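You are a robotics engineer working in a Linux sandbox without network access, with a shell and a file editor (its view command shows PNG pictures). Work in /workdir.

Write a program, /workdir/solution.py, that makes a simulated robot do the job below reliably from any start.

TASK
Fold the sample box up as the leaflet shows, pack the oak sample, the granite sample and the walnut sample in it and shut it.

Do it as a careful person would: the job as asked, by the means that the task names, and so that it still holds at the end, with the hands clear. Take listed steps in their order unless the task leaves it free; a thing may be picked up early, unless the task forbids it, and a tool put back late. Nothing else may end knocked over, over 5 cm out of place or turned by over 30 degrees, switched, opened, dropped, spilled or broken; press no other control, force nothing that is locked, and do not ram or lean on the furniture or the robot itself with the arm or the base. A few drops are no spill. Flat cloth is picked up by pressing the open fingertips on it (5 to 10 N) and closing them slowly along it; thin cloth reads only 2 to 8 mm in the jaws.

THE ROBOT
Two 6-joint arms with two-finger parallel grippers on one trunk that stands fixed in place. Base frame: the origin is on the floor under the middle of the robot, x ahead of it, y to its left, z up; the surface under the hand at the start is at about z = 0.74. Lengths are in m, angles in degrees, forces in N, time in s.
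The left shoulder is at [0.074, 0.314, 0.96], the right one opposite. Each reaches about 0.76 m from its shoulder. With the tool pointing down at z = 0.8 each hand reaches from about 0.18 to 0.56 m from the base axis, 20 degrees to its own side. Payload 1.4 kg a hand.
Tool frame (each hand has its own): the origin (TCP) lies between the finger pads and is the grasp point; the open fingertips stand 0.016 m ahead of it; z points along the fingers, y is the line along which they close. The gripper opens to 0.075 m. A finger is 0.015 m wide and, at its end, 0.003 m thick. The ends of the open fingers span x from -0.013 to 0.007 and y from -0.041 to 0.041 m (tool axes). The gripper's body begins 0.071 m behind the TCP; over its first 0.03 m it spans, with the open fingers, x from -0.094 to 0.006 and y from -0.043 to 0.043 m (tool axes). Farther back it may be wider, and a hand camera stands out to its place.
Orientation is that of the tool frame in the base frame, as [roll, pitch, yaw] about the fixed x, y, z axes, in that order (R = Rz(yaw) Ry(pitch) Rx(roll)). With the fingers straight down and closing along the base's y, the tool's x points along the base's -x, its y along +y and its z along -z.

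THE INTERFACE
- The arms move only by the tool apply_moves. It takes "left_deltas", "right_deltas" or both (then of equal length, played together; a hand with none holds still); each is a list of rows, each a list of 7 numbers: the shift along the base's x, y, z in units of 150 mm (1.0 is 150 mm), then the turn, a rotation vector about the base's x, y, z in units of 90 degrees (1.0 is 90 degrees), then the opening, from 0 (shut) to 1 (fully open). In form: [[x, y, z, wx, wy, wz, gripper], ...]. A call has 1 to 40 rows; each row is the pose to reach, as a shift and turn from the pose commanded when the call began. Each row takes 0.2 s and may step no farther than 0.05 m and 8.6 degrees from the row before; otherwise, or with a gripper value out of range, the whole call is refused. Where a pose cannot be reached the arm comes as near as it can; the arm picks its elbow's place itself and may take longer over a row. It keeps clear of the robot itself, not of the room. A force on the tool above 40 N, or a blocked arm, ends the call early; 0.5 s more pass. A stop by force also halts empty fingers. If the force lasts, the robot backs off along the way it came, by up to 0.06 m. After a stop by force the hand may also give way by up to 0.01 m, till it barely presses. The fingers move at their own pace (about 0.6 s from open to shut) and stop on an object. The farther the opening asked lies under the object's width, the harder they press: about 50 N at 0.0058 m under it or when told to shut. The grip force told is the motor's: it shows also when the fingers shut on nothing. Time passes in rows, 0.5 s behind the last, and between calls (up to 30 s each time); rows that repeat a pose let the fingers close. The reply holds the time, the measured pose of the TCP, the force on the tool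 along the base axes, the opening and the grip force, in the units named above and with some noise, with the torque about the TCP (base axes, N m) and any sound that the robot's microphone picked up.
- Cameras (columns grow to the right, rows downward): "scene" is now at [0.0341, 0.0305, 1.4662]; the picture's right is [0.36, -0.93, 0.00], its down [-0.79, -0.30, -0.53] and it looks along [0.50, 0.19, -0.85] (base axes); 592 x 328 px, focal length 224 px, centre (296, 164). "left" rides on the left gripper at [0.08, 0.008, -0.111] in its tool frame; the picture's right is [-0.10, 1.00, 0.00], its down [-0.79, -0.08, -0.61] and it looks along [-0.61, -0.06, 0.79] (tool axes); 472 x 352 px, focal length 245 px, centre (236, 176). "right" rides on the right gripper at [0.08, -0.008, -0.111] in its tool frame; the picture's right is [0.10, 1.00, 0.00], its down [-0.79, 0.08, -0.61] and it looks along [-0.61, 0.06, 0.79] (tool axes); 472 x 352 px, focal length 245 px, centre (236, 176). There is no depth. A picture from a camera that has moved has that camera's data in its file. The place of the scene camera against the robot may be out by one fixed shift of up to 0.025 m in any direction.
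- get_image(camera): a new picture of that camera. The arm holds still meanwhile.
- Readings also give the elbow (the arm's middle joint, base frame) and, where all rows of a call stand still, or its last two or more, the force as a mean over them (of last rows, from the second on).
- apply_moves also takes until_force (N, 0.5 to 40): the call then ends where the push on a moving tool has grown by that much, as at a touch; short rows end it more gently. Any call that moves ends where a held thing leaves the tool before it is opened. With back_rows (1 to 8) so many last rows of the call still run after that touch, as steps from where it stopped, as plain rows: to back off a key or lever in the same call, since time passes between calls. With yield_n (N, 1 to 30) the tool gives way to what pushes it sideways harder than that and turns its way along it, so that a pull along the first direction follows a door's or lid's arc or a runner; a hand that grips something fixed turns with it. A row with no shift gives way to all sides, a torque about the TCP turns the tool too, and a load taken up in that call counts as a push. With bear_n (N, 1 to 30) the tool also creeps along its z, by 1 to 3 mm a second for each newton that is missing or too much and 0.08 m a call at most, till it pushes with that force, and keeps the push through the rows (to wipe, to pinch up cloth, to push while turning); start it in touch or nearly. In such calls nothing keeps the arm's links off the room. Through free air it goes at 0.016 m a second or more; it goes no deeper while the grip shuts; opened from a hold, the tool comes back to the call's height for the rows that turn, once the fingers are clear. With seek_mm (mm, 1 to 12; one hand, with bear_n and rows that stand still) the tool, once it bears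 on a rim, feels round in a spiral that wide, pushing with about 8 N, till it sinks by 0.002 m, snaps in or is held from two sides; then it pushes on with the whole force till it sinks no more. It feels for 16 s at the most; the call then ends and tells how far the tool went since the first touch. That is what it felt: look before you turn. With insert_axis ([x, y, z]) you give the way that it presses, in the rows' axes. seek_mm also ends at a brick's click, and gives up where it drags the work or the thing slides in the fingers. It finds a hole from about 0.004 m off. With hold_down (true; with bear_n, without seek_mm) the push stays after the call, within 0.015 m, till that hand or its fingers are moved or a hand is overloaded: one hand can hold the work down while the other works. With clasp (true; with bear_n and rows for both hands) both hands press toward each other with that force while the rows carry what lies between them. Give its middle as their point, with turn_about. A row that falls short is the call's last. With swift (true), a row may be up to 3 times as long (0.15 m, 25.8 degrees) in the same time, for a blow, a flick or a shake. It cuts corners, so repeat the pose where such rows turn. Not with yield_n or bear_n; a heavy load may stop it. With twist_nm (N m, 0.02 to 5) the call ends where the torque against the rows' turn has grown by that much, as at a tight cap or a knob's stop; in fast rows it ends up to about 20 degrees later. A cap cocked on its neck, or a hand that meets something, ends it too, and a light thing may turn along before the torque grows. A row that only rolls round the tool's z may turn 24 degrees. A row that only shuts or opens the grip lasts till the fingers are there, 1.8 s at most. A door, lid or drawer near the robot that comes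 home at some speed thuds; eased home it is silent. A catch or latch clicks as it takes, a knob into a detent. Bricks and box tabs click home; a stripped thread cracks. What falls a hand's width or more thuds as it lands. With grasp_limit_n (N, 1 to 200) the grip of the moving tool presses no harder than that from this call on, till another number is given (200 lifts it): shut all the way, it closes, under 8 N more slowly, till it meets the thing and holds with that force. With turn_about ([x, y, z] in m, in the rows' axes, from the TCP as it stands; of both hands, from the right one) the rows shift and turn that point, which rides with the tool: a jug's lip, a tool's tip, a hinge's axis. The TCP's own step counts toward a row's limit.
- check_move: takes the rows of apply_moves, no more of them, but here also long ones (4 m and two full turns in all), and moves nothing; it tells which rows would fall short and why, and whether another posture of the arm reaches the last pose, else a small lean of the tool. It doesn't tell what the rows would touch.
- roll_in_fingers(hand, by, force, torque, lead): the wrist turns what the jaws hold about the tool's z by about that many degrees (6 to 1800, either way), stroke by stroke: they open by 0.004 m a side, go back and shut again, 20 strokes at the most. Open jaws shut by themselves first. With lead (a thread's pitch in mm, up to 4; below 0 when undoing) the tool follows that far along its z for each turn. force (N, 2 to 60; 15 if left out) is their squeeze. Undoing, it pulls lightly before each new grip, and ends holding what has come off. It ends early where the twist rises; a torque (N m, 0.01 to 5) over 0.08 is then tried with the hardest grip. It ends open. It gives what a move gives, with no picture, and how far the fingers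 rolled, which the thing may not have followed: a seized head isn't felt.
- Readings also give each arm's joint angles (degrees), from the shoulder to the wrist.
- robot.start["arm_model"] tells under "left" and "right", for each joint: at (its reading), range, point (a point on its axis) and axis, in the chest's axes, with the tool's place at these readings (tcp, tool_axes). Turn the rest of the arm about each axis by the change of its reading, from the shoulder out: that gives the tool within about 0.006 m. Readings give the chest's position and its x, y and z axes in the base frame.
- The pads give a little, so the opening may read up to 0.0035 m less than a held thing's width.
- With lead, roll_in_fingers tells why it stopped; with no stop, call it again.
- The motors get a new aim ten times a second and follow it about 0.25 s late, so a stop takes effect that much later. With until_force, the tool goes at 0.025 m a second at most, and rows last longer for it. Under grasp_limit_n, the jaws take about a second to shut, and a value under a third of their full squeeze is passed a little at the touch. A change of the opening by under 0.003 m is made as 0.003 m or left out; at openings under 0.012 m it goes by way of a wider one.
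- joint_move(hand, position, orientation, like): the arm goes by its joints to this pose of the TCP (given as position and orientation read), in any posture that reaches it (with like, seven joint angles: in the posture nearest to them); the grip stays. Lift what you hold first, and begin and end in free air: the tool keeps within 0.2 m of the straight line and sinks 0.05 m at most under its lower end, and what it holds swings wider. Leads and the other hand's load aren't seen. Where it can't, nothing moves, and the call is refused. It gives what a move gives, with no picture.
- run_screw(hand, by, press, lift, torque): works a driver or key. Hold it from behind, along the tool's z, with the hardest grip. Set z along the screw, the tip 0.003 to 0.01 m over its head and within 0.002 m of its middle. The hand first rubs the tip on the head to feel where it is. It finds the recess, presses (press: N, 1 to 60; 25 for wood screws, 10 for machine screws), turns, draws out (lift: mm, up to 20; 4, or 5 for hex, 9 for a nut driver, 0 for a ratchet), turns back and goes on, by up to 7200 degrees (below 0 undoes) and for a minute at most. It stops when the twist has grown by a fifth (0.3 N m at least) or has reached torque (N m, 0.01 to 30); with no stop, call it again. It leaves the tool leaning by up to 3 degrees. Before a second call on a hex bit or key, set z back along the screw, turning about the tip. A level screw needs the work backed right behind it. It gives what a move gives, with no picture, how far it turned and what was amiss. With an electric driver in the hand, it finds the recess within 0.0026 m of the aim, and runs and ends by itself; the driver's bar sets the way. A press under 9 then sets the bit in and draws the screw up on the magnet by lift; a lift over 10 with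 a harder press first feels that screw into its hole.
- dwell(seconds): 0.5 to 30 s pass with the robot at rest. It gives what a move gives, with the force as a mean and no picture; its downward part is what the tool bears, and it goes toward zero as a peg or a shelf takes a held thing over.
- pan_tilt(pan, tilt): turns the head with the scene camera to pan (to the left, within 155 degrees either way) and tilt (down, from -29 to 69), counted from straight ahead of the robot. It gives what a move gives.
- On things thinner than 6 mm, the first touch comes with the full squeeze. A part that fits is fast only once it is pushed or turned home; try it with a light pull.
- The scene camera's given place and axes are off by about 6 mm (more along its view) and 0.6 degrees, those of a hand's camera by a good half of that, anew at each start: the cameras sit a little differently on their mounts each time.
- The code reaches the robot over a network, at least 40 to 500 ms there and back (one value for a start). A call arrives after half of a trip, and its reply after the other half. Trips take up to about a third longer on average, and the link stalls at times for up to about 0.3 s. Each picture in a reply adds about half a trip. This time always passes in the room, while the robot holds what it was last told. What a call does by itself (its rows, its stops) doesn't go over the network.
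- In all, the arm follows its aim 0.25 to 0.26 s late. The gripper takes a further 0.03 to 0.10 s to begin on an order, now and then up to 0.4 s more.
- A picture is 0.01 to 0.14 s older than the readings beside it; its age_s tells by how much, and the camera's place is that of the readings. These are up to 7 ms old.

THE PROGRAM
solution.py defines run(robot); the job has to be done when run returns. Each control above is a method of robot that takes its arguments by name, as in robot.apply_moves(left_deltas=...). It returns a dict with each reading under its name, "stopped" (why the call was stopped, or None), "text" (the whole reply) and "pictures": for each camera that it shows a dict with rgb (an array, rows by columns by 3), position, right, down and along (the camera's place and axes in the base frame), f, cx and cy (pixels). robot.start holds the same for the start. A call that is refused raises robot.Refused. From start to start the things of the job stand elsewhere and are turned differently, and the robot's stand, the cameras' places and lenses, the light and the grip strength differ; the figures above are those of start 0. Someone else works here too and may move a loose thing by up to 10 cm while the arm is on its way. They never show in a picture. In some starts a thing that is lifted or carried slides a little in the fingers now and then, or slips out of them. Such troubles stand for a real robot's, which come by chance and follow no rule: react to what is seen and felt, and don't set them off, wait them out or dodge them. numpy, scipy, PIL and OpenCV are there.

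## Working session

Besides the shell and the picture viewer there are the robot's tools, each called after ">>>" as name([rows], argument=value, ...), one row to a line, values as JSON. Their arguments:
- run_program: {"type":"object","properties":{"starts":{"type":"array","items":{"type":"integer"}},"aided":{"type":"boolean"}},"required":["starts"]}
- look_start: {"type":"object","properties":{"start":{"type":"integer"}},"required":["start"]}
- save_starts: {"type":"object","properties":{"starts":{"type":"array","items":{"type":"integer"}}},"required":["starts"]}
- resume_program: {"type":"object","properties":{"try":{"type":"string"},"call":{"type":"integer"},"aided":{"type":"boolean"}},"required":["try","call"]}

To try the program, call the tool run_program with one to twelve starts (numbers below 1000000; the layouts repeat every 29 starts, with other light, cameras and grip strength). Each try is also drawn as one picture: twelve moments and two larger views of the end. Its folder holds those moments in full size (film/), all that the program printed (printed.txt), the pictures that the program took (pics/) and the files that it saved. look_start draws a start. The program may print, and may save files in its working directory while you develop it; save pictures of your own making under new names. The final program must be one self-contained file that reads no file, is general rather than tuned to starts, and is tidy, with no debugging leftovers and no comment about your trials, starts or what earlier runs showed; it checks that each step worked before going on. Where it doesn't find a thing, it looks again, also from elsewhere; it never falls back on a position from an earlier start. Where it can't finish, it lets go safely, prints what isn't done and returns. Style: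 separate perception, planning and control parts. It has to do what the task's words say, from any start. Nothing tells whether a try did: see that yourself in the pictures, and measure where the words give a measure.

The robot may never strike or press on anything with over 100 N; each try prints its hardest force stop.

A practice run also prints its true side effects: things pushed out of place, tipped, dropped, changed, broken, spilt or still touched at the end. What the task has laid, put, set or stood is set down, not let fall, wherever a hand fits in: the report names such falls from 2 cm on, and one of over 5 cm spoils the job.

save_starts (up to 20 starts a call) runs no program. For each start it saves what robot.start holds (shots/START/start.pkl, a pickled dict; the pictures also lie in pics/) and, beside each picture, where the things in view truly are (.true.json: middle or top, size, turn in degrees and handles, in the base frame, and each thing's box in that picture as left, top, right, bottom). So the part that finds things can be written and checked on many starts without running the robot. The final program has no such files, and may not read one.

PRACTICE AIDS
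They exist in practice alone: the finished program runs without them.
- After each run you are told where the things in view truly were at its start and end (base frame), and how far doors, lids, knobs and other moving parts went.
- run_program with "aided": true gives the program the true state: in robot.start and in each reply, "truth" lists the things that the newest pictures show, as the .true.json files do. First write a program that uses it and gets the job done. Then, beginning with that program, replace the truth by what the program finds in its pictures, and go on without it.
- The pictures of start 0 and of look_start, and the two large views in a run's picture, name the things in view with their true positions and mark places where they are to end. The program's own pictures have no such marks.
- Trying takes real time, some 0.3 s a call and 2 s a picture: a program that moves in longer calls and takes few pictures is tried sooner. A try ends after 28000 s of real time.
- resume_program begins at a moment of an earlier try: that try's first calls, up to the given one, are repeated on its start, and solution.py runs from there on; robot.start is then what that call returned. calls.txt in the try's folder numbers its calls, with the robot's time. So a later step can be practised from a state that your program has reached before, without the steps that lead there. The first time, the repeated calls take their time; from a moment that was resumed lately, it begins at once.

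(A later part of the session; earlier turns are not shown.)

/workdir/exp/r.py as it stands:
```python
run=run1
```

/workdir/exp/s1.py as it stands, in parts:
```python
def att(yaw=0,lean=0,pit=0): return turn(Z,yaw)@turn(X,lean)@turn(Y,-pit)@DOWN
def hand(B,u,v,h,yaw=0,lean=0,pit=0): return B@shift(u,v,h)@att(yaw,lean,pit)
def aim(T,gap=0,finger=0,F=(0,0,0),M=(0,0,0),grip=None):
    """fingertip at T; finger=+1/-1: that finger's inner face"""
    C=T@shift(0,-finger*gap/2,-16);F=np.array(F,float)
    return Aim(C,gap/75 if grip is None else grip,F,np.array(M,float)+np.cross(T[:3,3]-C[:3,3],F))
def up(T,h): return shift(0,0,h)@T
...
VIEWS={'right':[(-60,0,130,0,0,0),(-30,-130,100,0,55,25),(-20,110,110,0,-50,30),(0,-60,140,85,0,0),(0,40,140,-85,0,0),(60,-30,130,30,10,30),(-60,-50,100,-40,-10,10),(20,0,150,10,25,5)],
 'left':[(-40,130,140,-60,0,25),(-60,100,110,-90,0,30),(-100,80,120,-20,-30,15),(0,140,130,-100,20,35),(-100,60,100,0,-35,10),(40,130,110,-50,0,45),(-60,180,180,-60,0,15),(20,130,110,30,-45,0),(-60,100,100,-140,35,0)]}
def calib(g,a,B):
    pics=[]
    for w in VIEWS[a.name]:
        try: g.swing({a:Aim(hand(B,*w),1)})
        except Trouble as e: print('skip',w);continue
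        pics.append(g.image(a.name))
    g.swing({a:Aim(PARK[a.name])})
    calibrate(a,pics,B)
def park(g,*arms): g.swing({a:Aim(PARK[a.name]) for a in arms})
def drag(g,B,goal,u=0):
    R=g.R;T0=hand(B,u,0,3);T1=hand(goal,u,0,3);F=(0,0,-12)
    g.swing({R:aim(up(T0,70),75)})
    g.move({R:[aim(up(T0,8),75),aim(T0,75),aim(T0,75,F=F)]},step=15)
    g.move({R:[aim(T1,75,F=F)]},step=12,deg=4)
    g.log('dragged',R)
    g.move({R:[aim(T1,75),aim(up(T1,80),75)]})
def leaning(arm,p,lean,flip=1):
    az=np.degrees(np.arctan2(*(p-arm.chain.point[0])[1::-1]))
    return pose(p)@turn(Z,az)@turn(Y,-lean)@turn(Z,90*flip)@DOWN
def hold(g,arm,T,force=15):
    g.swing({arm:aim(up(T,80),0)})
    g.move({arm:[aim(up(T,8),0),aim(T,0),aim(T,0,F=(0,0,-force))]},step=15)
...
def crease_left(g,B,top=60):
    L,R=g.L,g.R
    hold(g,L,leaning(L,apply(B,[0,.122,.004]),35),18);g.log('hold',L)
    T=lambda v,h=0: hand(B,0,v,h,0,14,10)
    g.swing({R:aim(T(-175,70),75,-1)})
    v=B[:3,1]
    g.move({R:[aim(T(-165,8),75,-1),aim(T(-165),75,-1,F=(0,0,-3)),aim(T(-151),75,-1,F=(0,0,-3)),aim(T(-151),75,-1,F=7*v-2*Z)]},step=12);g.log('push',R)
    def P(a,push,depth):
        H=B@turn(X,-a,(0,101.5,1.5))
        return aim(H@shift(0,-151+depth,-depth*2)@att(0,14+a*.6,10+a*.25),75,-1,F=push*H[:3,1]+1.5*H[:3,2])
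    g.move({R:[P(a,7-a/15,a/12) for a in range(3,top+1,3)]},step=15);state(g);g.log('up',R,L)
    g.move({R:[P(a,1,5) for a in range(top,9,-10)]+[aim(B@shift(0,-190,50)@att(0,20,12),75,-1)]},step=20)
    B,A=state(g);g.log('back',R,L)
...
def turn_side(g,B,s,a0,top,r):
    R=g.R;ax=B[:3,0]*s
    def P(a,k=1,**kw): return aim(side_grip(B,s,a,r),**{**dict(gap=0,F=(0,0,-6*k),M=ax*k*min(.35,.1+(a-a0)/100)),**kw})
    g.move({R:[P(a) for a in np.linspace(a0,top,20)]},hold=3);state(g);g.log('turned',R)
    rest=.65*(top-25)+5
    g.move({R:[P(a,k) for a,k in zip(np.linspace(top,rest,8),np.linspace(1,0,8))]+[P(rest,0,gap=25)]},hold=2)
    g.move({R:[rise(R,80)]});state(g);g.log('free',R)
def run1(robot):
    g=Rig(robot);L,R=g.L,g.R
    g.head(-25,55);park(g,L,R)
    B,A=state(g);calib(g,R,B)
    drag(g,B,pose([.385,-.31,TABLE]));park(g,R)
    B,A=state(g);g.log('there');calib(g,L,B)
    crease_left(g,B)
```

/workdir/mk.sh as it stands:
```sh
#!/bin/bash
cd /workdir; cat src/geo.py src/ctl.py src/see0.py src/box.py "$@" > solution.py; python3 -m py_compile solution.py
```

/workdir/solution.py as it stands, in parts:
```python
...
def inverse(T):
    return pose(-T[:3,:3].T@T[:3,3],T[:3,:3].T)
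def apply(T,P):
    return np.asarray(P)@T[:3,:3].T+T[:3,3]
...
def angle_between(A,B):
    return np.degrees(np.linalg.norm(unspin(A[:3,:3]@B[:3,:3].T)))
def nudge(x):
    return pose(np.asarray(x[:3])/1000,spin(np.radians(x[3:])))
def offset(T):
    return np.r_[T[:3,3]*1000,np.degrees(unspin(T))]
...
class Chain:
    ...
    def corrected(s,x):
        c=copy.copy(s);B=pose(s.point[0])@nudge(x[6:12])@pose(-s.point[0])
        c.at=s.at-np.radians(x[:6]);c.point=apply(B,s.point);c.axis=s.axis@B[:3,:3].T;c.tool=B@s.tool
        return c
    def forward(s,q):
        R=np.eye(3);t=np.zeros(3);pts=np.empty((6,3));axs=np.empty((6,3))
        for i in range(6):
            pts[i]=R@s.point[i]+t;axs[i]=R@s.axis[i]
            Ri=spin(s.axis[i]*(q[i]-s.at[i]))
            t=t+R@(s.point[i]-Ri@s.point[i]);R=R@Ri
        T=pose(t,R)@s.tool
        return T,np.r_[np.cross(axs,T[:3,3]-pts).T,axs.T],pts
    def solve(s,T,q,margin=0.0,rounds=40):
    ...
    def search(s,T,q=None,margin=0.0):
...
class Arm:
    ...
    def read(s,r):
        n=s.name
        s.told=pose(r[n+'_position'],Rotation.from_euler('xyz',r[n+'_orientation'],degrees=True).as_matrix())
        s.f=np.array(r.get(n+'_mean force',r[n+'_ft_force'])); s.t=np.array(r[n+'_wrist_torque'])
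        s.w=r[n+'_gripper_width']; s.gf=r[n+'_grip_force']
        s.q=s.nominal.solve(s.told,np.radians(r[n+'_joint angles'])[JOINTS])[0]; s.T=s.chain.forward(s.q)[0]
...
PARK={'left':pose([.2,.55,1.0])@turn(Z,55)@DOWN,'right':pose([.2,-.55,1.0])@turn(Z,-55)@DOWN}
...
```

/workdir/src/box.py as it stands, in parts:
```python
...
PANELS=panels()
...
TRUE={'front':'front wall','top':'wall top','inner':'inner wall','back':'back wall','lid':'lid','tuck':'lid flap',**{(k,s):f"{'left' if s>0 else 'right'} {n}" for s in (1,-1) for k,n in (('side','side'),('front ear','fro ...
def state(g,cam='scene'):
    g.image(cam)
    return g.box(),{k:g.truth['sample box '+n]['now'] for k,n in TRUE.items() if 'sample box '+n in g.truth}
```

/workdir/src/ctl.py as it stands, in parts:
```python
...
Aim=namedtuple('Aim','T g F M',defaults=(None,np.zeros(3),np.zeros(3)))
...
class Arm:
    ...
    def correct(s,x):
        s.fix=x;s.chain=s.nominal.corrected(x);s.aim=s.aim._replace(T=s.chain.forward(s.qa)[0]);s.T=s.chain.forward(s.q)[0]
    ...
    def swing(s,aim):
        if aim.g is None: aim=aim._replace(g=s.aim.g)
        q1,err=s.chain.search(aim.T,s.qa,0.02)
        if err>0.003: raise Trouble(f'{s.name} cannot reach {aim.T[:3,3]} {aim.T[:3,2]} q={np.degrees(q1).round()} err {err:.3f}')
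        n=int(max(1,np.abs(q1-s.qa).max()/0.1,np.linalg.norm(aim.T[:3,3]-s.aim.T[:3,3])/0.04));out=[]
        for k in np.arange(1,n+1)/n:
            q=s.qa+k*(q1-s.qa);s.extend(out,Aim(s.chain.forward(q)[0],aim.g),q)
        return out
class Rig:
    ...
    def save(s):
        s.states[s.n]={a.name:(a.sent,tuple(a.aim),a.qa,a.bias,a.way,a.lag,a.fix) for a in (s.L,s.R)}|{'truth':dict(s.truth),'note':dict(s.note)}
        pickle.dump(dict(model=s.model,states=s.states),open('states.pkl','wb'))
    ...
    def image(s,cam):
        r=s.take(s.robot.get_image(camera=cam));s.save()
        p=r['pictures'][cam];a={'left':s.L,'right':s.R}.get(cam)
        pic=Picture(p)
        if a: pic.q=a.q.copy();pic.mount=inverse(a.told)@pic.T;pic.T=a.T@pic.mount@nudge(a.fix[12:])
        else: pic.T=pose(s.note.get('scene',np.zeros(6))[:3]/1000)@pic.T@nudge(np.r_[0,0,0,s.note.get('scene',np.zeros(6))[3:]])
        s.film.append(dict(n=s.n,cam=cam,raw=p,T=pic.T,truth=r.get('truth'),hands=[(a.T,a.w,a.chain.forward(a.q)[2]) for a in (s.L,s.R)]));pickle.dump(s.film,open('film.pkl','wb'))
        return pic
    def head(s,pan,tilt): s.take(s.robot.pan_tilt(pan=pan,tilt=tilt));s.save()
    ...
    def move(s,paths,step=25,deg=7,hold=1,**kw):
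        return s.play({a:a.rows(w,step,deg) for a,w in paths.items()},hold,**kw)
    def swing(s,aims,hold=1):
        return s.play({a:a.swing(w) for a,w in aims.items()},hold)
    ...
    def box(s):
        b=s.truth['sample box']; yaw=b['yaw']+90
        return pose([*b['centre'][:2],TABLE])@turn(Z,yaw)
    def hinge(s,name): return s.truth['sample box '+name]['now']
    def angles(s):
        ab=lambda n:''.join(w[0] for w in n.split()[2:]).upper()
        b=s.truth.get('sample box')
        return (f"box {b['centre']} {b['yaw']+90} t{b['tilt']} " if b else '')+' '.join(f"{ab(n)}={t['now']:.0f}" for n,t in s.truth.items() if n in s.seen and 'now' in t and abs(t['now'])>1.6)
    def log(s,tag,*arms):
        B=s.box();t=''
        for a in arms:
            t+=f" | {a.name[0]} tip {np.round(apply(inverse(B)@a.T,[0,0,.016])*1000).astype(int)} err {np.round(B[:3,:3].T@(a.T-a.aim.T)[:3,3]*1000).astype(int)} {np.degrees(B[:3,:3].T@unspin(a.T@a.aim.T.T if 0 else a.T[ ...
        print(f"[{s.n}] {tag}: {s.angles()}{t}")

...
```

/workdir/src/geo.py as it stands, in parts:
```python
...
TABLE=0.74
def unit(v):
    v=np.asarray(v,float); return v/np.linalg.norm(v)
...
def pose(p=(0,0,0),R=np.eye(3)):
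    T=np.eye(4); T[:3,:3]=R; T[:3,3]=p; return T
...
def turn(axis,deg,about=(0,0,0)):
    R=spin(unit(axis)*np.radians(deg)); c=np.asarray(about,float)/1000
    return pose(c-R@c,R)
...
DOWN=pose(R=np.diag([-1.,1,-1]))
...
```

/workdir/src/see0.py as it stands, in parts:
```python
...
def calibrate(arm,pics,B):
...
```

>>> run_program(starts=[2], aided=true)

```text
start 2: the program crashed; ended at 44 s after 23 calls; force stops 0; side effects: none; picture: runs/027_start2/film.png
truly, at the start (base frame, m): sample box middle [0.454, -0.297, 0.741], turned -126.0 degrees; oak sample middle [0.657, 0.135, 0.758], turned -178.0 degrees; sample box inside top [0.456, -0.298, 0.743], turned -126.0 degrees; granite sample middle [0.661, 0.029, 0.758], turned -178.0 degrees; walnut sample middle [0.665, -0.077, 0.758], turned -178.0 degrees; orange work t-shirt middle [0.437, 0.073, 0.751], its own corners (two of the hem, then the upper outer ends) [[0.392, 0.23, 0.749], [0.484, 0.23, 0.75], [0.537, 0.128, 0.75], [0.336, 0.128, 0.75]], the middle of its top edge [0.437, 0.256, 0.742], 28% lying open; sample box inner wall middle [0.328, -0.204, 0.741], turned to -0.0 degrees (shut 90.0, open 0.0); sample box wall top middle [0.35, -0.22, 0.741], turned to -0.0 degrees (shut 90.0, open 0.0); sample box front wall middle [0.373, -0.236, 0.741], turned to -0.0 degrees (shut 90.0, open 0.0); sample box right front ear middle [0.297, -0.337, 0.741], turned to -0.0 degrees (shut 90.0, open 0.0); sample box left front ear middle [0.447, -0.134, 0.741], turned to -0.0 degrees (shut 90.0, open 0.0); sample box right side middle [0.379, -0.398, 0.741], turned to 0.0 degrees (shut 90.0, open 0.0); sample box left side middle [0.529, -0.195, 0.741], turned to 0.0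 degrees (shut 90.0, open 0.0); sample box back wall middle [0.536, -0.357, 0.741], turned to -0.0 degrees (shut 90.0, open 0.0); sample box right back ear middle [0.461, -0.458, 0.741], turned to 0.0 degrees (shut 90.0, open 0.0); sample box left back ear middle [0.61, -0.255, 0.741], turned to 0.0 degrees (shut 90.0, open 0.0)
truly, at the end (base frame, m): sample box middle [0.447, -0.305, 0.742], turned -126.0 degrees; oak sample middle [0.657, 0.135, 0.758], turned -178.0 degrees; sample box inside top [0.448, -0.306, 0.743], turned -126.0 degrees; granite sample middle [0.661, 0.029, 0.758], turned -178.0 degrees; walnut sample middle [0.665, -0.077, 0.758], turned -178.0 degrees; sample box right front ear middle [0.29, -0.348, 0.742], turned to 0.0 degrees (shut 90.0, open 0.0); sample box right side middle [0.373, -0.408, 0.742], turned to 0.0 degrees (shut 90.0, open 0.0); sample box right back ear middle [0.455, -0.466, 0.742], turned to 0.0 degrees (shut 90.0, open 0.0); sample box front wall middle [0.364, -0.246, 0.742], turned to 0.0 degrees (shut 90.0, open 0.0); sample box right lid wing middle [0.542, -0.516, 0.742], turned to 0.0 degrees (shut 90.0, open 0.0); sample box wall top middle [0.342, -0.23, 0.742], turned to -0.0 degrees (shut 90.0, open 0.0); sample box inner wall middle [0.319, -0.214, 0.742], turned to -0.0 degrees (shut 90.0, open 0.0)
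truly, parts that move: sample box inner wall turns from 90 (shut) to 0 (open) degrees: -0 at the start, -0 to -0 on the way, -0 at the end; sample box wall top turns from 90 (shut) to 0 (open) degrees: -0 at the start, -0 to -0 on the way, -0 at the end; sample box front wall turns from 90 (shut) to 0 (open) degrees: -0 at the start, -0 to -0 on the way, 0 at the end; sample box right front ear turns from 90 (shut) to 0 (open) degrees: -0 at the start, -0 to -0 on the way, 0 at the end; sample box left front ear turns from 90 (shut) to 0 (open) degrees: -0 at the start, -0 to -0 on the way, 0 at the end; sample box right side turns from 90 (shut) to 0 (open) degrees: 0 at the start, 0 to 0 on the way, 0 at the end; sample box left side turns from 90 (shut) to 0 (open) degrees: 0 at the start, 0 to 0 on the way, 0 at the end; sample box back wall turns from 90 (shut) to 0 (open) degrees: -0 at the start, -0 to -0 on the way, -0 at the end
  says: ['the left forearm leant on something, up to 17 N', 'stopped in row 17 (left hand): the arm was blocked; the commanded pose is now the measured one']
skip (-20, 110, 110, 0, -50, 30)
skip (0, 40, 140, -85, 0, 0)
right 6 views [ 0.5 -1.   0.7 -1.9 -1.   2.2 -6.2 -8.6 -1.4 -0.2 -0.1  0.   1.7 -3.7 -2.7  0.3 -0.1 -0.3] rms [0.5 0.6 0.6 0.9 0.4 1. ] [-0.5 -0.   0.3  0.3]
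[19] dragged: box [0.449, -0.304, 0.741] -36.0 t0  | r tip [-26 -12   5] err [20 29  2] [ 6 -5  1] F [3 6 9] w75
[22] there: box [0.447, -0.305, 0.742] -36.0 t0 
skip (-40, 130, 140, -60, 0, 25)
skip (-60, 100, 110, -90, 0, 30)
skip (-100, 80, 120, -20, -30, 15)
skip (0, 140, 130, -100, 20, 35)
skip (-100, 60, 100, 0, -35, 10)
skip (40, 130, 110, -50, 0, 45)
skip (-60, 180, 180, -60, 0, 15)
skip (20, 130, 110, 30, -45, 0)
skip (-60, 100, 100, -140, 35, 0)
  says: ['the left forearm leant on something, up to 23 N', 'stopped in row 2 (left hand): the arm was blocked; the commanded pose is now the measured one']
Traceback (most recent call last):
  File "solution.py", line 338, in run1
    B,A=state(g);g.log('there');calib(g,L,B)
                                ~~~~~^^^^^^^
  File "solution.py", line 293, in calib
    calibrate(a,pics,B)
    ~~~~~~~~~^^^^^^^^^^
  File "solution.py", line 243, in calibrate
    tips=find_tips(pics);p0=pics[0]
  File "solution.py", line 232, in find_tips
    p=pics[0];a=np.percentile([q.light for q in pics],70,axis=0).astype('f4');out=[];r=20;z=6
      ~~~~^^^
IndexError: list index out of range
```

View /workdir/runs/027_start2/film.png

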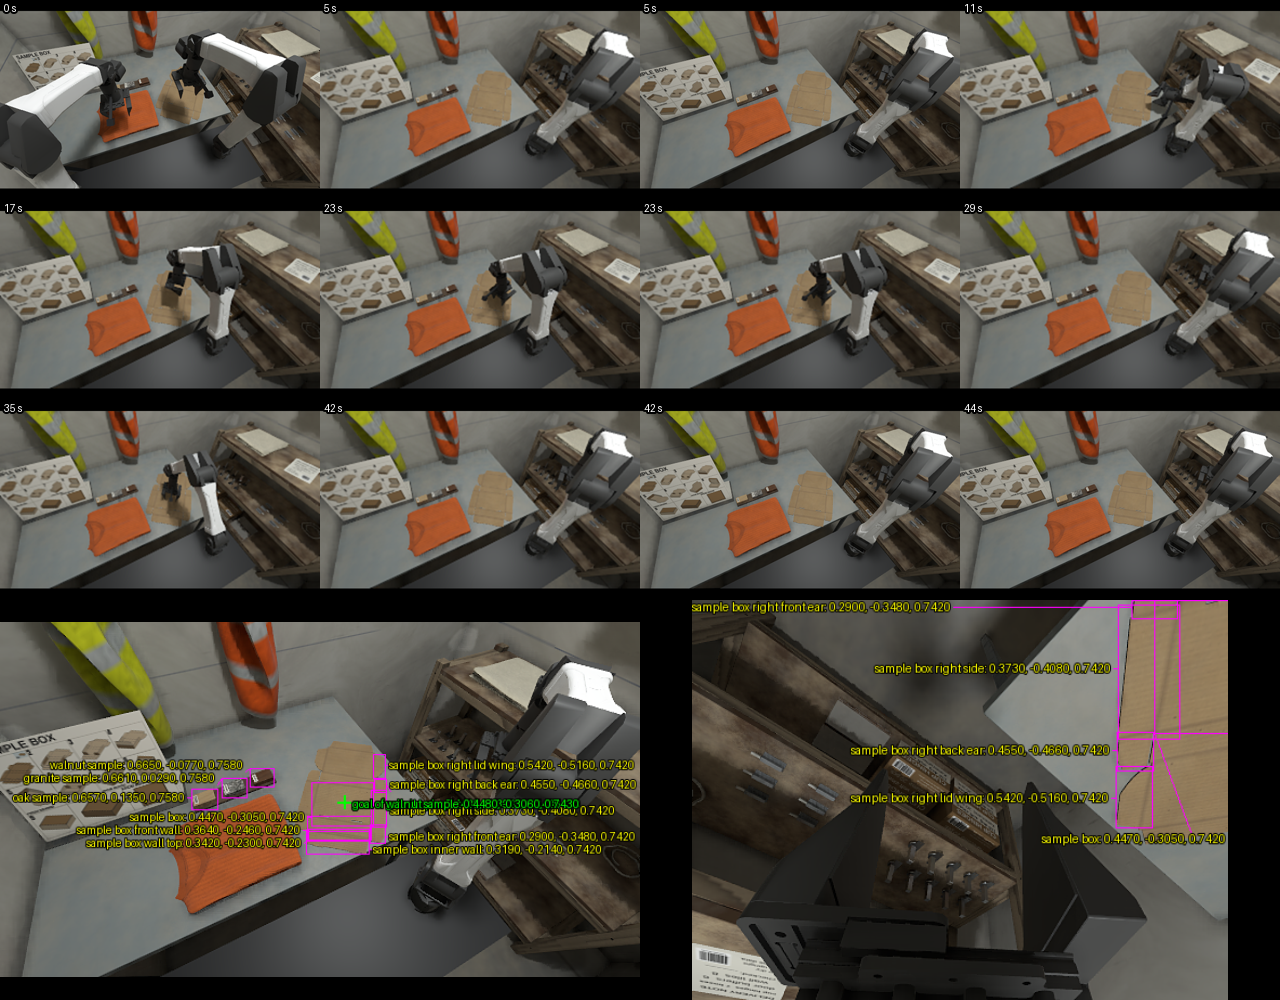

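```bash
cd /workdir && cat > v/p.py <<'E'
exec(open('/workdir/solution.py').read())
for k in range(29):
    S=pickle.load(open(f'shots/{k}/start.pkl','rb'))
    a=Arm('left',S);b=Arm('right',S)
    q=a.chain.search(PARK['left'],a.q,.02)[0]
    print(k,a.T[:3,3].round(2),np.degrees(a.q).round().astype(int),b.T[:3,3].round(2),np.degrees(b.q).round().astype(int),np.degrees(q).round() if k<3 else '')
m=pickle.load(open('runs/027_start2/states.pkl','rb'))
for n in (2,20,23):
    st=m['states'][n]['left'];print(n,st[1][0][:3,3],np.degrees(st[2]).round(),a.chain.forward(st[2])[2][2:5].round(2).tolist())
E
python3 v/p.py
```

```text
0 [0.22 0.51 0.99] [-46   4 100  76  91 -46] [ 0.27 -0.03  0.95] [47 22 84 74 90 46] [-60.  13.  86.  81.  90.  -5.]
1 [0.33 0.08 0.95] [36 24 81 74 90 36] [ 0.31 -0.24  0.99] [12  7 94 79 90 12] [-60.  13.  86.  82.  90.  -5.]
2 [0.32 0.09 0.95] [35 22 84 73 89 34] [ 0.31 -0.24  0.99] [12  7 94 79 90 12] [-60.  13.  86.  81.  90.  -5.]
3 [0.28 0.43 0.95] [-26   6 105  70  91 -26] [ 0.34 -0.19  0.95] [18 16 93 71 90 18] 
4 [0.32 0.09 0.95] [34 21 85 73 89 34] [ 0.37 -0.24  0.95] [10 20 87 73 90 10] 
5 [0.31 0.37 0.95] [-13   7 104  70  91 -13] [ 0.34 -0.4   0.95] [-17  15  93  71  91 -18] 
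6 [0.27 0.46 0.95] [-32   6 104  69  91 -32] [ 0.29 -0.17  0.99] [26  6 95 79 89 26] 
7 [0.29 0.42 0.99] [-24   6  97  77  91 -24] [ 0.34 -0.19  0.95] [18 16 92 71 90 18] 
8 [0.34 0.2  0.95] [17 15 94 71 90 17] [ 0.32 -0.11  0.95] [33 18 89 72 90 32] 
9 [0.33 0.52 0.95] [-34  24  81  74  91 -34] [ 0.3  -0.14  1.  ] [29 12 87 81 90 29] 
10 [0.27 0.46 0.95] [-32   6 104  70  90 -32] [ 0.31 -0.13  0.95] [31 15 94 71 90 31] 
11 [0.3  0.4  0.95] [-19   7 104  70  91 -18] [ 0.3  -0.26  1.02] [ 8  2 94 83 90  8] 
12 [0.32 0.08 0.95] [35 23 83 74 90 35] [ 0.29 -0.16  0.98] [27  8 97 75 90 27] 
13 [0.3  0.39 0.97] [-18   7  99  74  91 -17] [ 0.31 -0.24  1.02] [11  7 89 84 90 11] 
14 [0.3  0.41 0.95] [-21   7 104  70  91 -21] [ 0.29 -0.26  0.95] [  7   1 109  69  90   7] 
15 [0.34 0.5  0.96] [-32  25  80  75  90 -31] [ 0.3  -0.14  0.98] [29 11 92 76 90 29] 
16 [0.29 0.42 0.95] [-24   7 104  69  91 -24] [ 0.34 -0.2   0.97] [17 14 90 76 90 17] 
17 [0.3  0.14 0.98] [29 12 92 76 90 29] [ 0.32 -0.09  0.95] [34 21 86 73 89 34] 
18 [0.32 0.1  0.95] [34 20 87 73 90 33] [ 0.31 -0.11  0.95] [32 18 90 73 90 32] 
19 [0.29 0.42 0.95] [-24   7 104  70  90 -24] [ 0.34 -0.26  0.95] [ 6 11 99 70 89  6] 
20 [0.34 0.51 0.95] [-33  25  81  74  91 -33] [ 0.34 -0.2   0.95] [17 15 94 71 90 17] 
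21 [0.3  0.4  0.95] [-19   7 104  69  90 -19] [ 0.33 -0.22  1.01] [14 11 87 82 90 14] 
22 [0.27 0.46 0.99] [-32   5  98  77  90 -32] [ 0.25 -0.1   1.01] [40  8 89 83 90 40] 
23 [0.37 0.46 0.95] [-25  25  80  74  91 -25] [ 0.32 -0.23  0.99] [13  9 91 79 90 13] 
24 [0.33 0.52 0.95] [-34  24  81  74  91 -34] [ 0.29 -0.16  0.97] [26  8 98 74 90 26] 
25 [0.36 0.47 0.95] [-25  25  80  74  91 -25] [ 0.33 -0.22  0.95] [14 11 99 70 90 14] 
26 [0.36 0.47 0.95] [-26  25  80  74  91 -25] [ 0.28 -0.18  1.  ] [24  4 97 79 90 24] 
27 [0.28 0.43 0.95] [-26   6 104  70  90 -26] [ 0.35 -0.18  0.95] [19 18 90 72 90 19] 
28 [0.28 0.43 0.98] [-26   6  99  75  91 -26] [ 0.35 -0.18  0.95] [20 18 89 72 89 19] 
2 [0.237 0.528 0.996] [-51.  14.  86.  81.  91.  -2.] [[0.11, 0.36, 1.22], [0.27, 0.56, 1.24], [0.29, 0.59, 1.16]]
20 [0.237 0.528 0.996] [-51.  14.  86.  81.  91.  -2.] [[0.11, 0.36, 1.22], [0.27, 0.56, 1.24], [0.29, 0.59, 1.16]]
23 [0.231 0.526 0.999] [-52.  13.  86.  82.  91.  -3.] [[0.11, 0.36, 1.22], [0.26, 0.56, 1.24], [0.29, 0.59, 1.16]]
```

```bash
cd /workdir && python3 - <<'E'
s=open('src/ctl.py').read()
s=s[:s.index("PARK=")]+"PARK={'left':pose([.26,.3,1.0])@DOWN,'right':pose([.27,-.46,1.0])@turn(Z,-37)@DOWN}\n"
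open('src/ctl.py','w').write(s)
s=open('exp/s1.py').read()
i=s.index("def drag(");j=s.index("def leaning")
s=s[:i]+'''def drag(g,B,goal,N=7):
    R=g.R;p0=B[:3,3]+.003*Z;d=np.r_[goal-p0[:2],0];T0=pose(p0)@att(0,0,8);T1=pose(d)@T0;F=-N*Z+.45*N*unit(d)
    g.swing({R:aim(up(T0,70),0)})
    g.move({R:[aim(up(T0,8),0),aim(T0,0),aim(T0,0,F=-N*Z)]},step=15);g.log('pressed',R)
    g.move({R:[aim(T0,0,F=F),aim(T1,0,F=F)]},step=12)
    g.log('dragged',R)
    g.move({R:[aim(T1,0,F=-N*Z),aim(T1,0),aim(up(T1,80),0)]})
'''+s[j:]
s=s.replace("pose([.385,-.31,TABLE])","np.array([.41,-.31])")
i=s.index("def calib(");j=s.index("def park(")
s=s[:i]+'''def calib(g,a,B):
    pics=[];B0=pose(B[:3,3])
    for w in VIEWS[a.name]:
        for k in (0,1,2,3):
            T=hand(B0,*w);T[:3,3]+=.03*k*unit((a.chain.point[0]-T[:3,3])*[1,1,0])
            try: g.swing({a:Aim(T,1)});break
            except Trouble as e: pass
        else: print('skip',w);continue
        pics.append(g.image(a.name))
    g.swing({a:Aim(PARK[a.name])})
    calibrate(a,pics,B)
'''+s[j:]
open('exp/s1.py','w').write(s)
E
./mk.sh exp/s1.py exp/r.py
```

```text
(no output)
```

>>> run_program(starts=[2], aided=true)

```text
start 2: the program ran to its end; ended at 114 s after 53 calls; force stops 0; side effects: sample box left side is still touched; picture: runs/028_start2/film.png
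truly, at the start (base frame, m): sample box middle [0.454, -0.297, 0.741], turned -126.0 degrees; oak sample middle [0.657, 0.135, 0.758], turned -178.0 degrees; sample box inside top [0.456, -0.298, 0.743], turned -126.0 degrees; granite sample middle [0.661, 0.029, 0.758], turned -178.0 degrees; walnut sample middle [0.665, -0.077, 0.758], turned -178.0 degrees; orange work t-shirt middle [0.437, 0.073, 0.751], its own corners (two of the hem, then the upper outer ends) [[0.392, 0.23, 0.749], [0.484, 0.23, 0.75], [0.537, 0.128, 0.75], [0.336, 0.128, 0.75]], the middle of its top edge [0.437, 0.256, 0.742], 28% lying open; sample box inner wall middle [0.328, -0.204, 0.741], turned to -0.0 degrees (shut 90.0, open 0.0); sample box wall top middle [0.35, -0.22, 0.741], turned to -0.0 degrees (shut 90.0, open 0.0); sample box front wall middle [0.373, -0.236, 0.741], turned to -0.0 degrees (shut 90.0, open 0.0); sample box right front ear middle [0.297, -0.337, 0.741], turned to -0.0 degrees (shut 90.0, open 0.0); sample box left front ear middle [0.447, -0.134, 0.741], turned to -0.0 degrees (shut 90.0, open 0.0); sample box right side middle [0.379, -0.398, 0.741], turned to 0.0 degrees (shut 90.0, open 0.0); sample box left side middle [0.529, -0.195, 0.741], turned to 0.0 degrees (shut 90.0, open 0.0); sample box back wall middle [0.536, -0.357, 0.741], turned to -0.0 degrees (shut 90.0, open 0.0); sample box right back ear middle [0.461, -0.458, 0.741], turned to 0.0 degrees (shut 90.0, open 0.0); sample box left back ear middle [0.61, -0.255, 0.741], turned to 0.0 degrees (shut 90.0, open 0.0)
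truly, at the end (base frame, m): sample box middle [0.444, -0.291, 0.742], turned -126.0 degrees; oak sample middle [0.657, 0.135, 0.758], turned -178.0 degrees; sample box inside top [0.446, -0.292, 0.743], turned -126.0 degrees; granite sample middle [0.661, 0.029, 0.758], turned -178.0 degrees; walnut sample middle [0.665, -0.077, 0.758], turned -178.0 degrees; sample box left side middle [0.519, -0.189, 0.741], turned to 0.0 degrees (shut 90.0, open 0.0); sample box right side middle [0.369, -0.392, 0.742], turned to -0.0 degrees (shut 90.0, open 0.0); sample box left front ear middle [0.437, -0.129, 0.742], turned to 0.0 degrees (shut 90.0, open 0.0); sample box left back ear middle [0.6, -0.249, 0.742], turned to 0.1 degrees (shut 90.0, open 0.0); sample box right back ear middle [0.45, -0.452, 0.742], turned to 0.0 degrees (shut 90.0, open 0.0); sample box right front ear middle [0.287, -0.331, 0.742], turned to 0.0 degrees (shut 90.0, open 0.0); sample box front wall middle [0.363, -0.231, 0.742], turned to 0.0 degrees (shut 90.0, open 0.0); sample box wall top middle [0.34, -0.214, 0.742], turned to 0.0 degrees (shut 90.0, open 0.0); sample box back wall middle [0.526, -0.351, 0.742], turned to -0.0 degrees (shut 90.0, open 0.0); sample box inner wall middle [0.318, -0.198, 0.742], turned to 0.0 degrees (shut 90.0, open 0.0); sample box left lid wing middle [0.674, -0.317, 0.742], turned to 0.0 degrees (shut 90.0, open 0.0)
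truly, parts that move: sample box inner wall turns from 90 (shut) to 0 (open) degrees: -0 at the start, -0 to -0 on the way, 0 at the end; sample box wall top turns from 90 (shut) to 0 (open) degrees: -0 at the start, -0 to -0 on the way, 0 at the end; sample box front wall turns from 90 (shut) to 0 (open) degrees: -0 at the start, -0 to -0 on the way, 0 at the end; sample box right front ear turns from 90 (shut) to 0 (open) degrees: -0 at the start, -0 to -0 on the way, 0 at the end; sample box left front ear turns from 90 (shut) to 0 (open) degrees: -0 at the start, -0 to -0 on the way, 0 at the end; sample box right side turns from 90 (shut) to 0 (open) degrees: 0 at the start, 0 to 0 on the way, -0 at the end; sample box left side turns from 90 (shut) to 0 (open) degrees: 0 at the start, 0 to 0 on the way, 0 at the end; sample box back wall turns from 90 (shut) to 0 (open) degrees: -0 at the start, -0 to -0 on the way, -0 at the end
right 8 views [ 0.2 -0.7  1.  -2.6 -1.   1.8 -7.  -6.8  3.  -0.   0.1  0.   1.9 -3.8 -2.6  0.3 -0.1 -0.4] rms [0.8 0.8 0.6 0.5 0.9 0.8] [-0.3 -0.1  0.1  0.1]
[22] pressed: box [0.454, -0.297, 0.741] -36.0 t0  | r tip [-1 -1  4] err [-1 -1  1] [0 0 1] F [-3 -2 10] w0
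[23] dragged: box [0.432, -0.303, 0.741] -35.0 t0  | r tip [ -8 -13   5] err [6 5 2] [ 1 -1  0] F [4 4 7] w0
[26] there: box [0.432, -0.303, 0.742] -35.0 t0 
left 9 views [ 0.3  2.8 -1.5  2.7 -0.1 -1.3  8.7  4.5  2.1  0.  -1.8 -0.  -0.5 -0.5 -1.6 -0.2  0.1  0. ] rms [1.2 1.5 1.5 0.5 1.2 0.5] [-1.3  0.3  1.4  0.3]
  says: ['stopped in row 13 (left hand): the arm was blocked (hand on something outside); the commanded pose is now the measured one']
[47] hold: box [0.432, -0.303, 0.742] -35.0 t0  | l tip [ -4 118   4] err [0 0 0] [0 0 0] F [-16   3   4] w0
[49] push: box [0.432, -0.303, 0.742] -35.0 t0  | r tip [   0 -121   10] err [ 0 -6  1] [-2  1  0] F [-5 -9 10] w75
[51] up: box [0.444, -0.291, 0.742] -36.0 t0  | r tip [ -3   5 195] err [-1 16 -9] [3 1 1] F [-1 -3 -1] w75 | l tip [-10 101   4] err [-1  0  1] [0 1 0] F [-10   2   3] w0
[53] back: box [0.444, -0.291, 0.742] -36.0 t0  | r tip [   2 -170   59] err [ 2  1 -4] [0 0 0] F [-1  1 -2] w75 | l tip [-10 101   4] err [-1  0  1] [0 1 0] F [-10   2   2] w0
```

```bash
cd /workdir && cat > src/see0.py <<'E'
class Picture:
    def __init__(s,p):
        s.rgb=p['rgb'];s.f=p['f'];s.c=np.array([p['cx'],p['cy']])-.5
        s.T=pose(p['position'],Rotation.from_matrix(np.c_[p['right'],p['down'],p['along']]).as_matrix())
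        a=cv2.GaussianBlur(s.rgb.astype('f4'),(0,0),0.7)+3
        s.chroma=np.log(a[...,0]/a[...,2]);s.light=np.log(a.mean(2));s.free=np.ones(s.light.shape,'u1')
        s.spread=np.array([1.2]*3+[.2]*3)
    def pixels(s,Q): return Q[...,:2]/np.maximum(Q[...,2:],.01)*s.f+s.c
    def rays(s,x): return np.concatenate([(x-s.c)/s.f,np.ones(x.shape[:-1]+(1,))],-1)
    def hide(s,points,grow=3):
        Q=apply(inverse(s.T),points)
        if Q[:,2].max()>.02:
            hull=cv2.convexHull(s.pixels(Q).clip(-9e3,9e3).astype('i4'))
            cv2.fillConvexPoly(s.free,hull,0);cv2.polylines(s.free,[hull],True,0,2*grow)
def sample(img,x): return map_coordinates(img,[x[...,1],x[...,0]],order=1,mode='nearest')
def hand_hulls(T,width):
    h=width*500
    parts=[[(x,s*(h+y),z) for z,xs,t in rows for x in xs for y in (0,t)] for s in (1,-1) for rows in ([(16,(7,-5),3),(0,(7,-20),6)],[(0,(7,-20),6),(-52,(7,-66),22),(-72,(7,-84),22)])]
    parts.append([(x,y,z) for x in (-94,12) for y in (-62,62) for z in (-69,-100)])
    return [apply(T,np.array(p)/1000) for p in parts]
def cube(p,r): return p+r*(np.indices((2,2,2)).reshape(3,-1).T*2-1)
def arm_hulls(T,width,joints):
    ends=[*joints[1:5],apply(T,[-.044,0,-.1]),apply(T,[.07,0,-.13])]
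    return hand_hulls(T,width)+[np.r_[cube(a,.04),cube(b,.04)] for a,b in zip(ends,ends[1:])]
def rim_points(name,step=5):
    poly=np.array(PANELS[name].outline,float);rows=[]
    hinges=[p for k,p in PANELS.items() if p.parent is not None and name in (k,p.parent)]
    for a,b in zip(poly,np.roll(poly,-1,0)):
        n=int(np.linalg.norm(b-a)//step);d=unit(b-a)
        if any(np.abs(np.cross(np.c_[[a,b],[1.5,1.5]]-h.about,h.axis)).max()<.2 for h in hinges): continue
        rows+=[np.r_[a+(b-a)*(k+.5)/n,0,d,0] for k in range(n)]
    return np.reshape(rows,(-1,6))
NAMES=list(PANELS);HINGES=NAMES[1:]
def lineage(k): return [] if PANELS[k].parent is None else [k]+lineage(PANELS[k].parent)
RIM=np.concatenate([np.c_[r,np.full(len(r),i)] for i,k in enumerate(NAMES) for r in [rim_points(k)]])
MOVED=np.array([[h in lineage(k) for h in HINGES] for k in NAMES])
def all_frames(B,angles):
    F={'floor':B}
    for k in HINGES: p=PANELS[k];F[k]=F[p.parent]@turn(p.axis,angles.get(k,0),p.about)
    return np.array([F[k] for k in NAMES])
def depth(F,rays):
    """distance along each ray (as a multiple of it) to each panel, inf where it misses"""
    out=np.full((len(F),len(rays)),np.inf)
    for i,T in enumerate(F):
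        o=-T[:3,3]@T[:3,:3]*1000;d=rays@T[:3,:3]*1000
        t=(1.5-o[2])/np.where(np.abs(d[:,2])<1e-9,1e-9,d[:,2]);q=o[:2]+t[:,None]*d[:,:2]
        a=np.array(PANELS[NAMES[i]].outline,float);e=np.roll(a,-1,0)-a
        inside=((q[:,None,0]-a[:,0])*e[:,1]-(q[:,None,1]-a[:,1])*e[:,0]>=0).all(1)&(t>0)
        out[i,inside]=t[inside]
    return out
Edges=namedtuple('Edges','x n Q panel bare')
def visible_edges(p,F,rim=RIM):
    i=rim[:,6].astype(int);R=F[i,:3,:3]
    Q=np.einsum('nij,nj->ni',R,rim[:,:3]/1000)+F[i,:3,3];D=np.einsum('nij,nj->ni',R,rim[:,3:6]);up=R[:,:,2]
    out=np.cross(up,D);side=np.cross(Q,D);side*=np.sign((side*out).sum(1))[:,None]
    Q=Q+up*np.where((side*up).sum(1)>0,.003,.0007)[:,None]
    n=side[:,:2]/np.linalg.norm(side[:,:2],axis=1)[:,None];x=p.pixels(Q);H,W=p.free.shape
    ok=(Q[:,2]>.03)&(x[:,0]>4)&(x[:,0]<W-5)&(x[:,1]>4)&(x[:,1]<H-5)
    x,n,Q,i=x[ok],n[ok],Q[ok],i[ok];k=np.arange(len(i))
    t=depth(F,Q);t[i,k]=np.inf;beyond=depth(F,p.rays(x+4*n))
    ok=(t.min(0)>.985)&(sample(p.free,x)>0)&(np.abs(beyond-Q[:,2]).min(0)>.008)
    return Edges(x[ok],n[ok],Q[ok],i[ok],np.isinf(beyond.min(0))[ok])
def contrast(p,e,s):
    G=e.x[:,None]+s[None,:,None]*e.n[:,None];h=1.3*e.n[:,None]
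    dc=sample(p.chroma,G-h)-sample(p.chroma,G+h);dl=np.abs(sample(p.light,G-h)-sample(p.light,G+h))
    return np.where(e.bare[:,None],dc,dl)*(sample(p.free,G)>0)
def measure(p,e,reach):
    s=np.arange(-reach-.5,reach+.6,.5);g=contrast(p,e,s)
    k=np.clip((np.minimum(g,.5)*(1-.4*(s/reach)**2)).argmax(1),1,len(s)-2);i=np.arange(len(k));a,b,c=g[i,k-1],g[i,k],g[i,k+1]
    d=s[k]+.5*np.clip(.5*(a-c)/np.minimum(a-2*b+c,-1e-6),-1.5,1.5)
    return d,(b>np.where(e.bare,.12,.08))&(a>0)&(c>0)
Fit=namedtuple('Fit','B angles sure cameras doubt share')
def fit(pics,B,angles,loose={},box=(10,10,.3,.1,.1,3),reaches=(12,8,5,3,2,2)):
    nh=len(HINGES);spread=np.r_[box,[loose.get(k,1e-3) for k in HINGES],np.ravel([p.spread for p in pics])]
    x=np.zeros(len(spread));a0=np.array([angles.get(k,0.) for k in HINGES])
    def unpack(x): return B@nudge(x[:6]),dict(zip(HINGES,a0+x[6:6+nh])),[p.T@nudge(c) for p,c in zip(pics,x[6+nh:].reshape(-1,6))]
    for reach in reaches:
        B1,A,cams=unpack(x);W=all_frames(B1,A);Js=[];ds=[];ws=[];tried=[]
        for j,(p,T) in enumerate(zip(pics,cams)):
            F=inverse(T)@W;e=visible_edges(p,F);d,ok=measure(p,e,reach);Q=e.Q
            g=np.c_[e.n,-(e.n*Q[:,:2]).sum(1)/Q[:,2]]*p.f/Q[:,2:]
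            J=np.zeros((len(Q),len(x)));R=F[0,:3,:3]
            J[:,:6]=np.c_[g@R/1000,np.radians(np.cross(Q-F[0,:3,3],g)@R)]
            for h,k in enumerate(HINGES):
                P=PANELS[k];J[:,6+h]=np.radians(np.cross(Q-apply(F[h+1],np.array(P.about)/1000),g)@(F[h+1,:3,:3]@P.axis))*MOVED[e.panel,h]
            J[:,6+nh+6*j:12+nh+6*j]=-np.c_[g/1000,np.radians(np.cross(Q,g))]
            Js.append(J[ok]);ds.append(d[ok]);ws.append(np.where(e.bare,1,.4)[ok]);tried.append(len(ok))
        J,d,w0=map(np.concatenate,(Js,ds,ws));dx=np.zeros(len(x));w=w0
        for _ in range(6):
            r=d-J@dx;w=w0/(1+(r/max(.5,reach/5))**2)/max(.7,reach/2)**2
            H=J.T@(w[:,None]*J)+np.diag(spread**-2.);dx=np.linalg.solve(H,J.T@(w*d)-x/spread**2)
        x=x+dx
    B1,A,cams=unpack(x);C=np.linalg.inv(H)
    return Fit(B1,A,dict(zip(HINGES,np.sqrt(np.diag(C))[6:])),cams,C,((np.abs(r)<1).sum(),sum(tried)))
TIPS=np.array([[5.4,39.2,16],[5.4,-39.2,16]])/1000
def find_tips(pics):
    p=pics[0];a=np.exp(np.percentile([q.light for q in pics],70,axis=0)).astype('f4');out=[];r=20;z=6
    for x in p.pixels(apply(inverse(p.mount),TIPS)):
        im=cv2.warpAffine(a,np.array([[1/z,0,x[0]-r],[0,1/z,x[1]-r]]),(2*r*z,2*r*z),flags=cv2.WARP_INVERSE_MAP|cv2.INTER_CUBIC)
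        m=(im<(np.median(im[:6*z])+np.percentile(im[-5*z:],15))/2).astype('u1');lab=cv2.connectedComponents(m)[1]
        yy,xx=np.nonzero(lab==np.bincount(lab[-1][lab[-1]>0]).argmax())
        out.append(np.array([xx[yy<=yy.min()+2*z].mean(),yy.min()])/z+x-r)
    return np.array(out)
SPREAD=np.r_[[.7,.7,1,2.5,2.5,2.5],[5]*3,[.4]*3,[3.5]*3,[.4]*3]
def calibrate(arm,pics,B,slack):
    seen=[]
    for p in pics:
        p.spread=np.array([20]*3+[4]*3);f=fit([p],B,{},box=[1e-3]*6,reaches=(30,20,12,8,5,3,2,2))
        if f.share[0]>60: seen.append((p,inverse(B)@f.cameras[0],np.linalg.cholesky(np.linalg.inv(f.doubt[-6:,-6:]+np.diag([.7]*3+[.15]*3)**2)).T))
    tips=find_tips(pics);p0=pics[0]
    place=lambda x:B@nudge([x[18],x[19],0,0,0,x[20]])
    def res(x):
        c=arm.nominal.corrected(x);K=nudge(x[12:18])
        r=[W@offset(inverse(c.forward(p.q)[0]@p.mount@K)@place(x)@M) for p,M,W in seen]
        return np.r_[np.ravel(r),(p0.pixels(apply(inverse(p0.mount@K),TIPS))-tips).ravel()/.4,x/np.r_[SPREAD,slack,slack,slack/5]]
    o=least_squares(res,np.r_[arm.fix,0,0,0],loss='soft_l1',f_scale=2)
    print(arm.name,len(seen),'views',o.x.round(1),'rms',np.sqrt((o.fun[:-25].reshape(-1,6)**2).mean(0)).round(1))
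    arm.correct(o.x[:18]);return place(o.x)
E
python3 - <<'E'
s=open('/workdir/src/box.py').read()
s=s[:s.index("def state(")]
open('/workdir/src/box.py','w').write(s)
s=open('/workdir/src/ctl.py').read()
s=s.replace("        s.film.append(","""        for b in (s.L,s.R):
            for h in (hand_hulls(b.T,b.w) if b is a else arm_hulls(b.T,b.w,b.chain.forward(b.q)[2])): pic.hide(h,3 if b.fix.any() else 8)
        if not a: pic.spread=np.array([2]*3+[.2]*3) if 'scene' in s.note else np.array([15]*3+[.5]*3)
        s.film.append(""")
s=s.replace("else: pic.T=pose(s.note.get('scene',np.zeros(6))[:3]/1000)@pic.T@nudge(np.r_[0,0,0,s.note.get('scene',np.zeros(6))[3:]])","else: pic.T=pic.T@s.note.get('scene',np.eye(4))")
s=s.replace("""        b=s.truth['sample box']; yaw=b['yaw']+90
""","""        if 'B' in s.note: return s.note['B']
        b=s.truth['sample box']; yaw=b['yaw']+90
""")
s=s.replace("cam=cam,raw=p,T=pic.T,","cam=cam,raw=p,T=pic.T,B=s.note.get('B'),")
open('/workdir/src/ctl.py','w').write(s)
s=open('/workdir/exp/s1.py').read()
s=s.replace("    calibrate(a,pics,B)\n","    g.note['B']=calibrate(a,pics,B,slack);g.save();return g.note['B']\n").replace("def calib(g,a,B):","def calib(g,a,B,slack):")
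s=s.replace("def park(","""def true_angles(g): return {k:g.truth['sample box '+n]['now'] for k,n in TRUE.items() if 'sample box '+n in g.truth}
def state(g,cams=('scene',),peek=False):
    pics=[g.image(c) for c in cams];A=true_angles(g)
    if peek: return
    b=g.truth['sample box'];Bt=pose([*b['centre'][:2],TABLE])@turn(Z,b['yaw']+90)
    f=fit(pics,g.note.get('gauge',np.eye(4))@Bt,A,box=(4,4,.3,.1,.1,1),reaches=(6,4,3,2,2));g.note['B']=f.B;g.save()
    return f.B,A
def survey(g,T):
    g.swing({g.R:Aim(T,1)});return state(g,('right',))
def park(""")
s=s.replace("state(g);g.log('up'","state(g,peek=1);g.log('up'").replace("state(g);g.log('turned'","state(g,peek=1);g.log('turned'")
s=s[:s.index("def run1")]+'''def begin(g):
    L,R=g.L,g.R
    g.head(-25,55);park(g,L,R)
    p=g.image('scene');Bt=g.box();B=calib(g,R,Bt,10)
    g.note['gauge']=pose(B[:3,3]-Bt[:3,3])
    f=fit([p],B,{},box=[1e-3]*6,reaches=(15,10,6,4,3,2,2));g.note['scene']=inverse(p.T)@f.cameras[0];print('scene',offset(g.note['scene']).round(1),f.share)
    return B
def run1(robot):
    g=Rig(robot);L,R=g.L,g.R
    B=begin(g)
    drag(g,B,np.array([.41,-.31]),10);park(g,R)
    B,A=state(g);B1,A=survey(g,hand(B,-40,0,170));print('scene vs hand',offset(inverse(B)@B1).round(1));B=B1;park(g,R)
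    g.log('there');B=calib(g,L,B,.7)
    T=leaning(L,apply(B,[0,.122,.004]),35)
    hold(g,L,T,4)
    for F in (6,8,10,12,14,16,18,20):
        r=g.move({L:[aim(T,0,F=(0,0,-F))]});g.log(f'F{F} off {np.linalg.norm((L.sent-L.told)[:3,3])*1000:.0f} {angle_between(L.sent,L.told):.0f}',L)
        if r['stopped']: break
'''
open('/workdir/exp/s1.py','w').write(s)
E
sed -i 's#src/see0.py src/box.py#src/box.py src/see0.py#' mk.sh; ./mk.sh exp/s1.py exp/r.py
cat > v/t.py <<'E'
exec(open('/workdir/solution.py').read())
import time
F=pickle.load(open('runs/028_start2/film.pkl','rb'))
B=pose([.454,-.297,.74])@turn(Z,-36)
for r in F[:5]:
    p=Picture(r['raw']);p.spread=np.array([20]*3+[4]*3);t=time.time()
    f=fit([p],B,{},box=[1e-3]*6,reaches=(30,20,12,8,5,3,2,2));print(f.share,offset(inverse(p.T)@f.cameras[0]).round(1),time.time()-t)
E
python3 v/t.py
```

```text
(np.int64(284), 301) [-10.3   8.3  -9.9  -0.2  -0.3  -0.2] 0.0460207462310791
(np.int64(175), 241) [ 0.9 -9.2 -4.1 -2.1 -0.4  1.5] 0.041036128997802734
(np.int64(153), 206) [-3.6 -2.  -4.6 -1.   0.7 -0.5] 0.03643202781677246
(np.int64(168), 182) [  5.9 -10.2  -7.7  -0.8  -1.1   3.3] 0.03407096862792969
(np.int64(149), 185) [ 7.6 -6.2 -5.4 -0.7 -2.5 -0.5] 0.03550148010253906
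```

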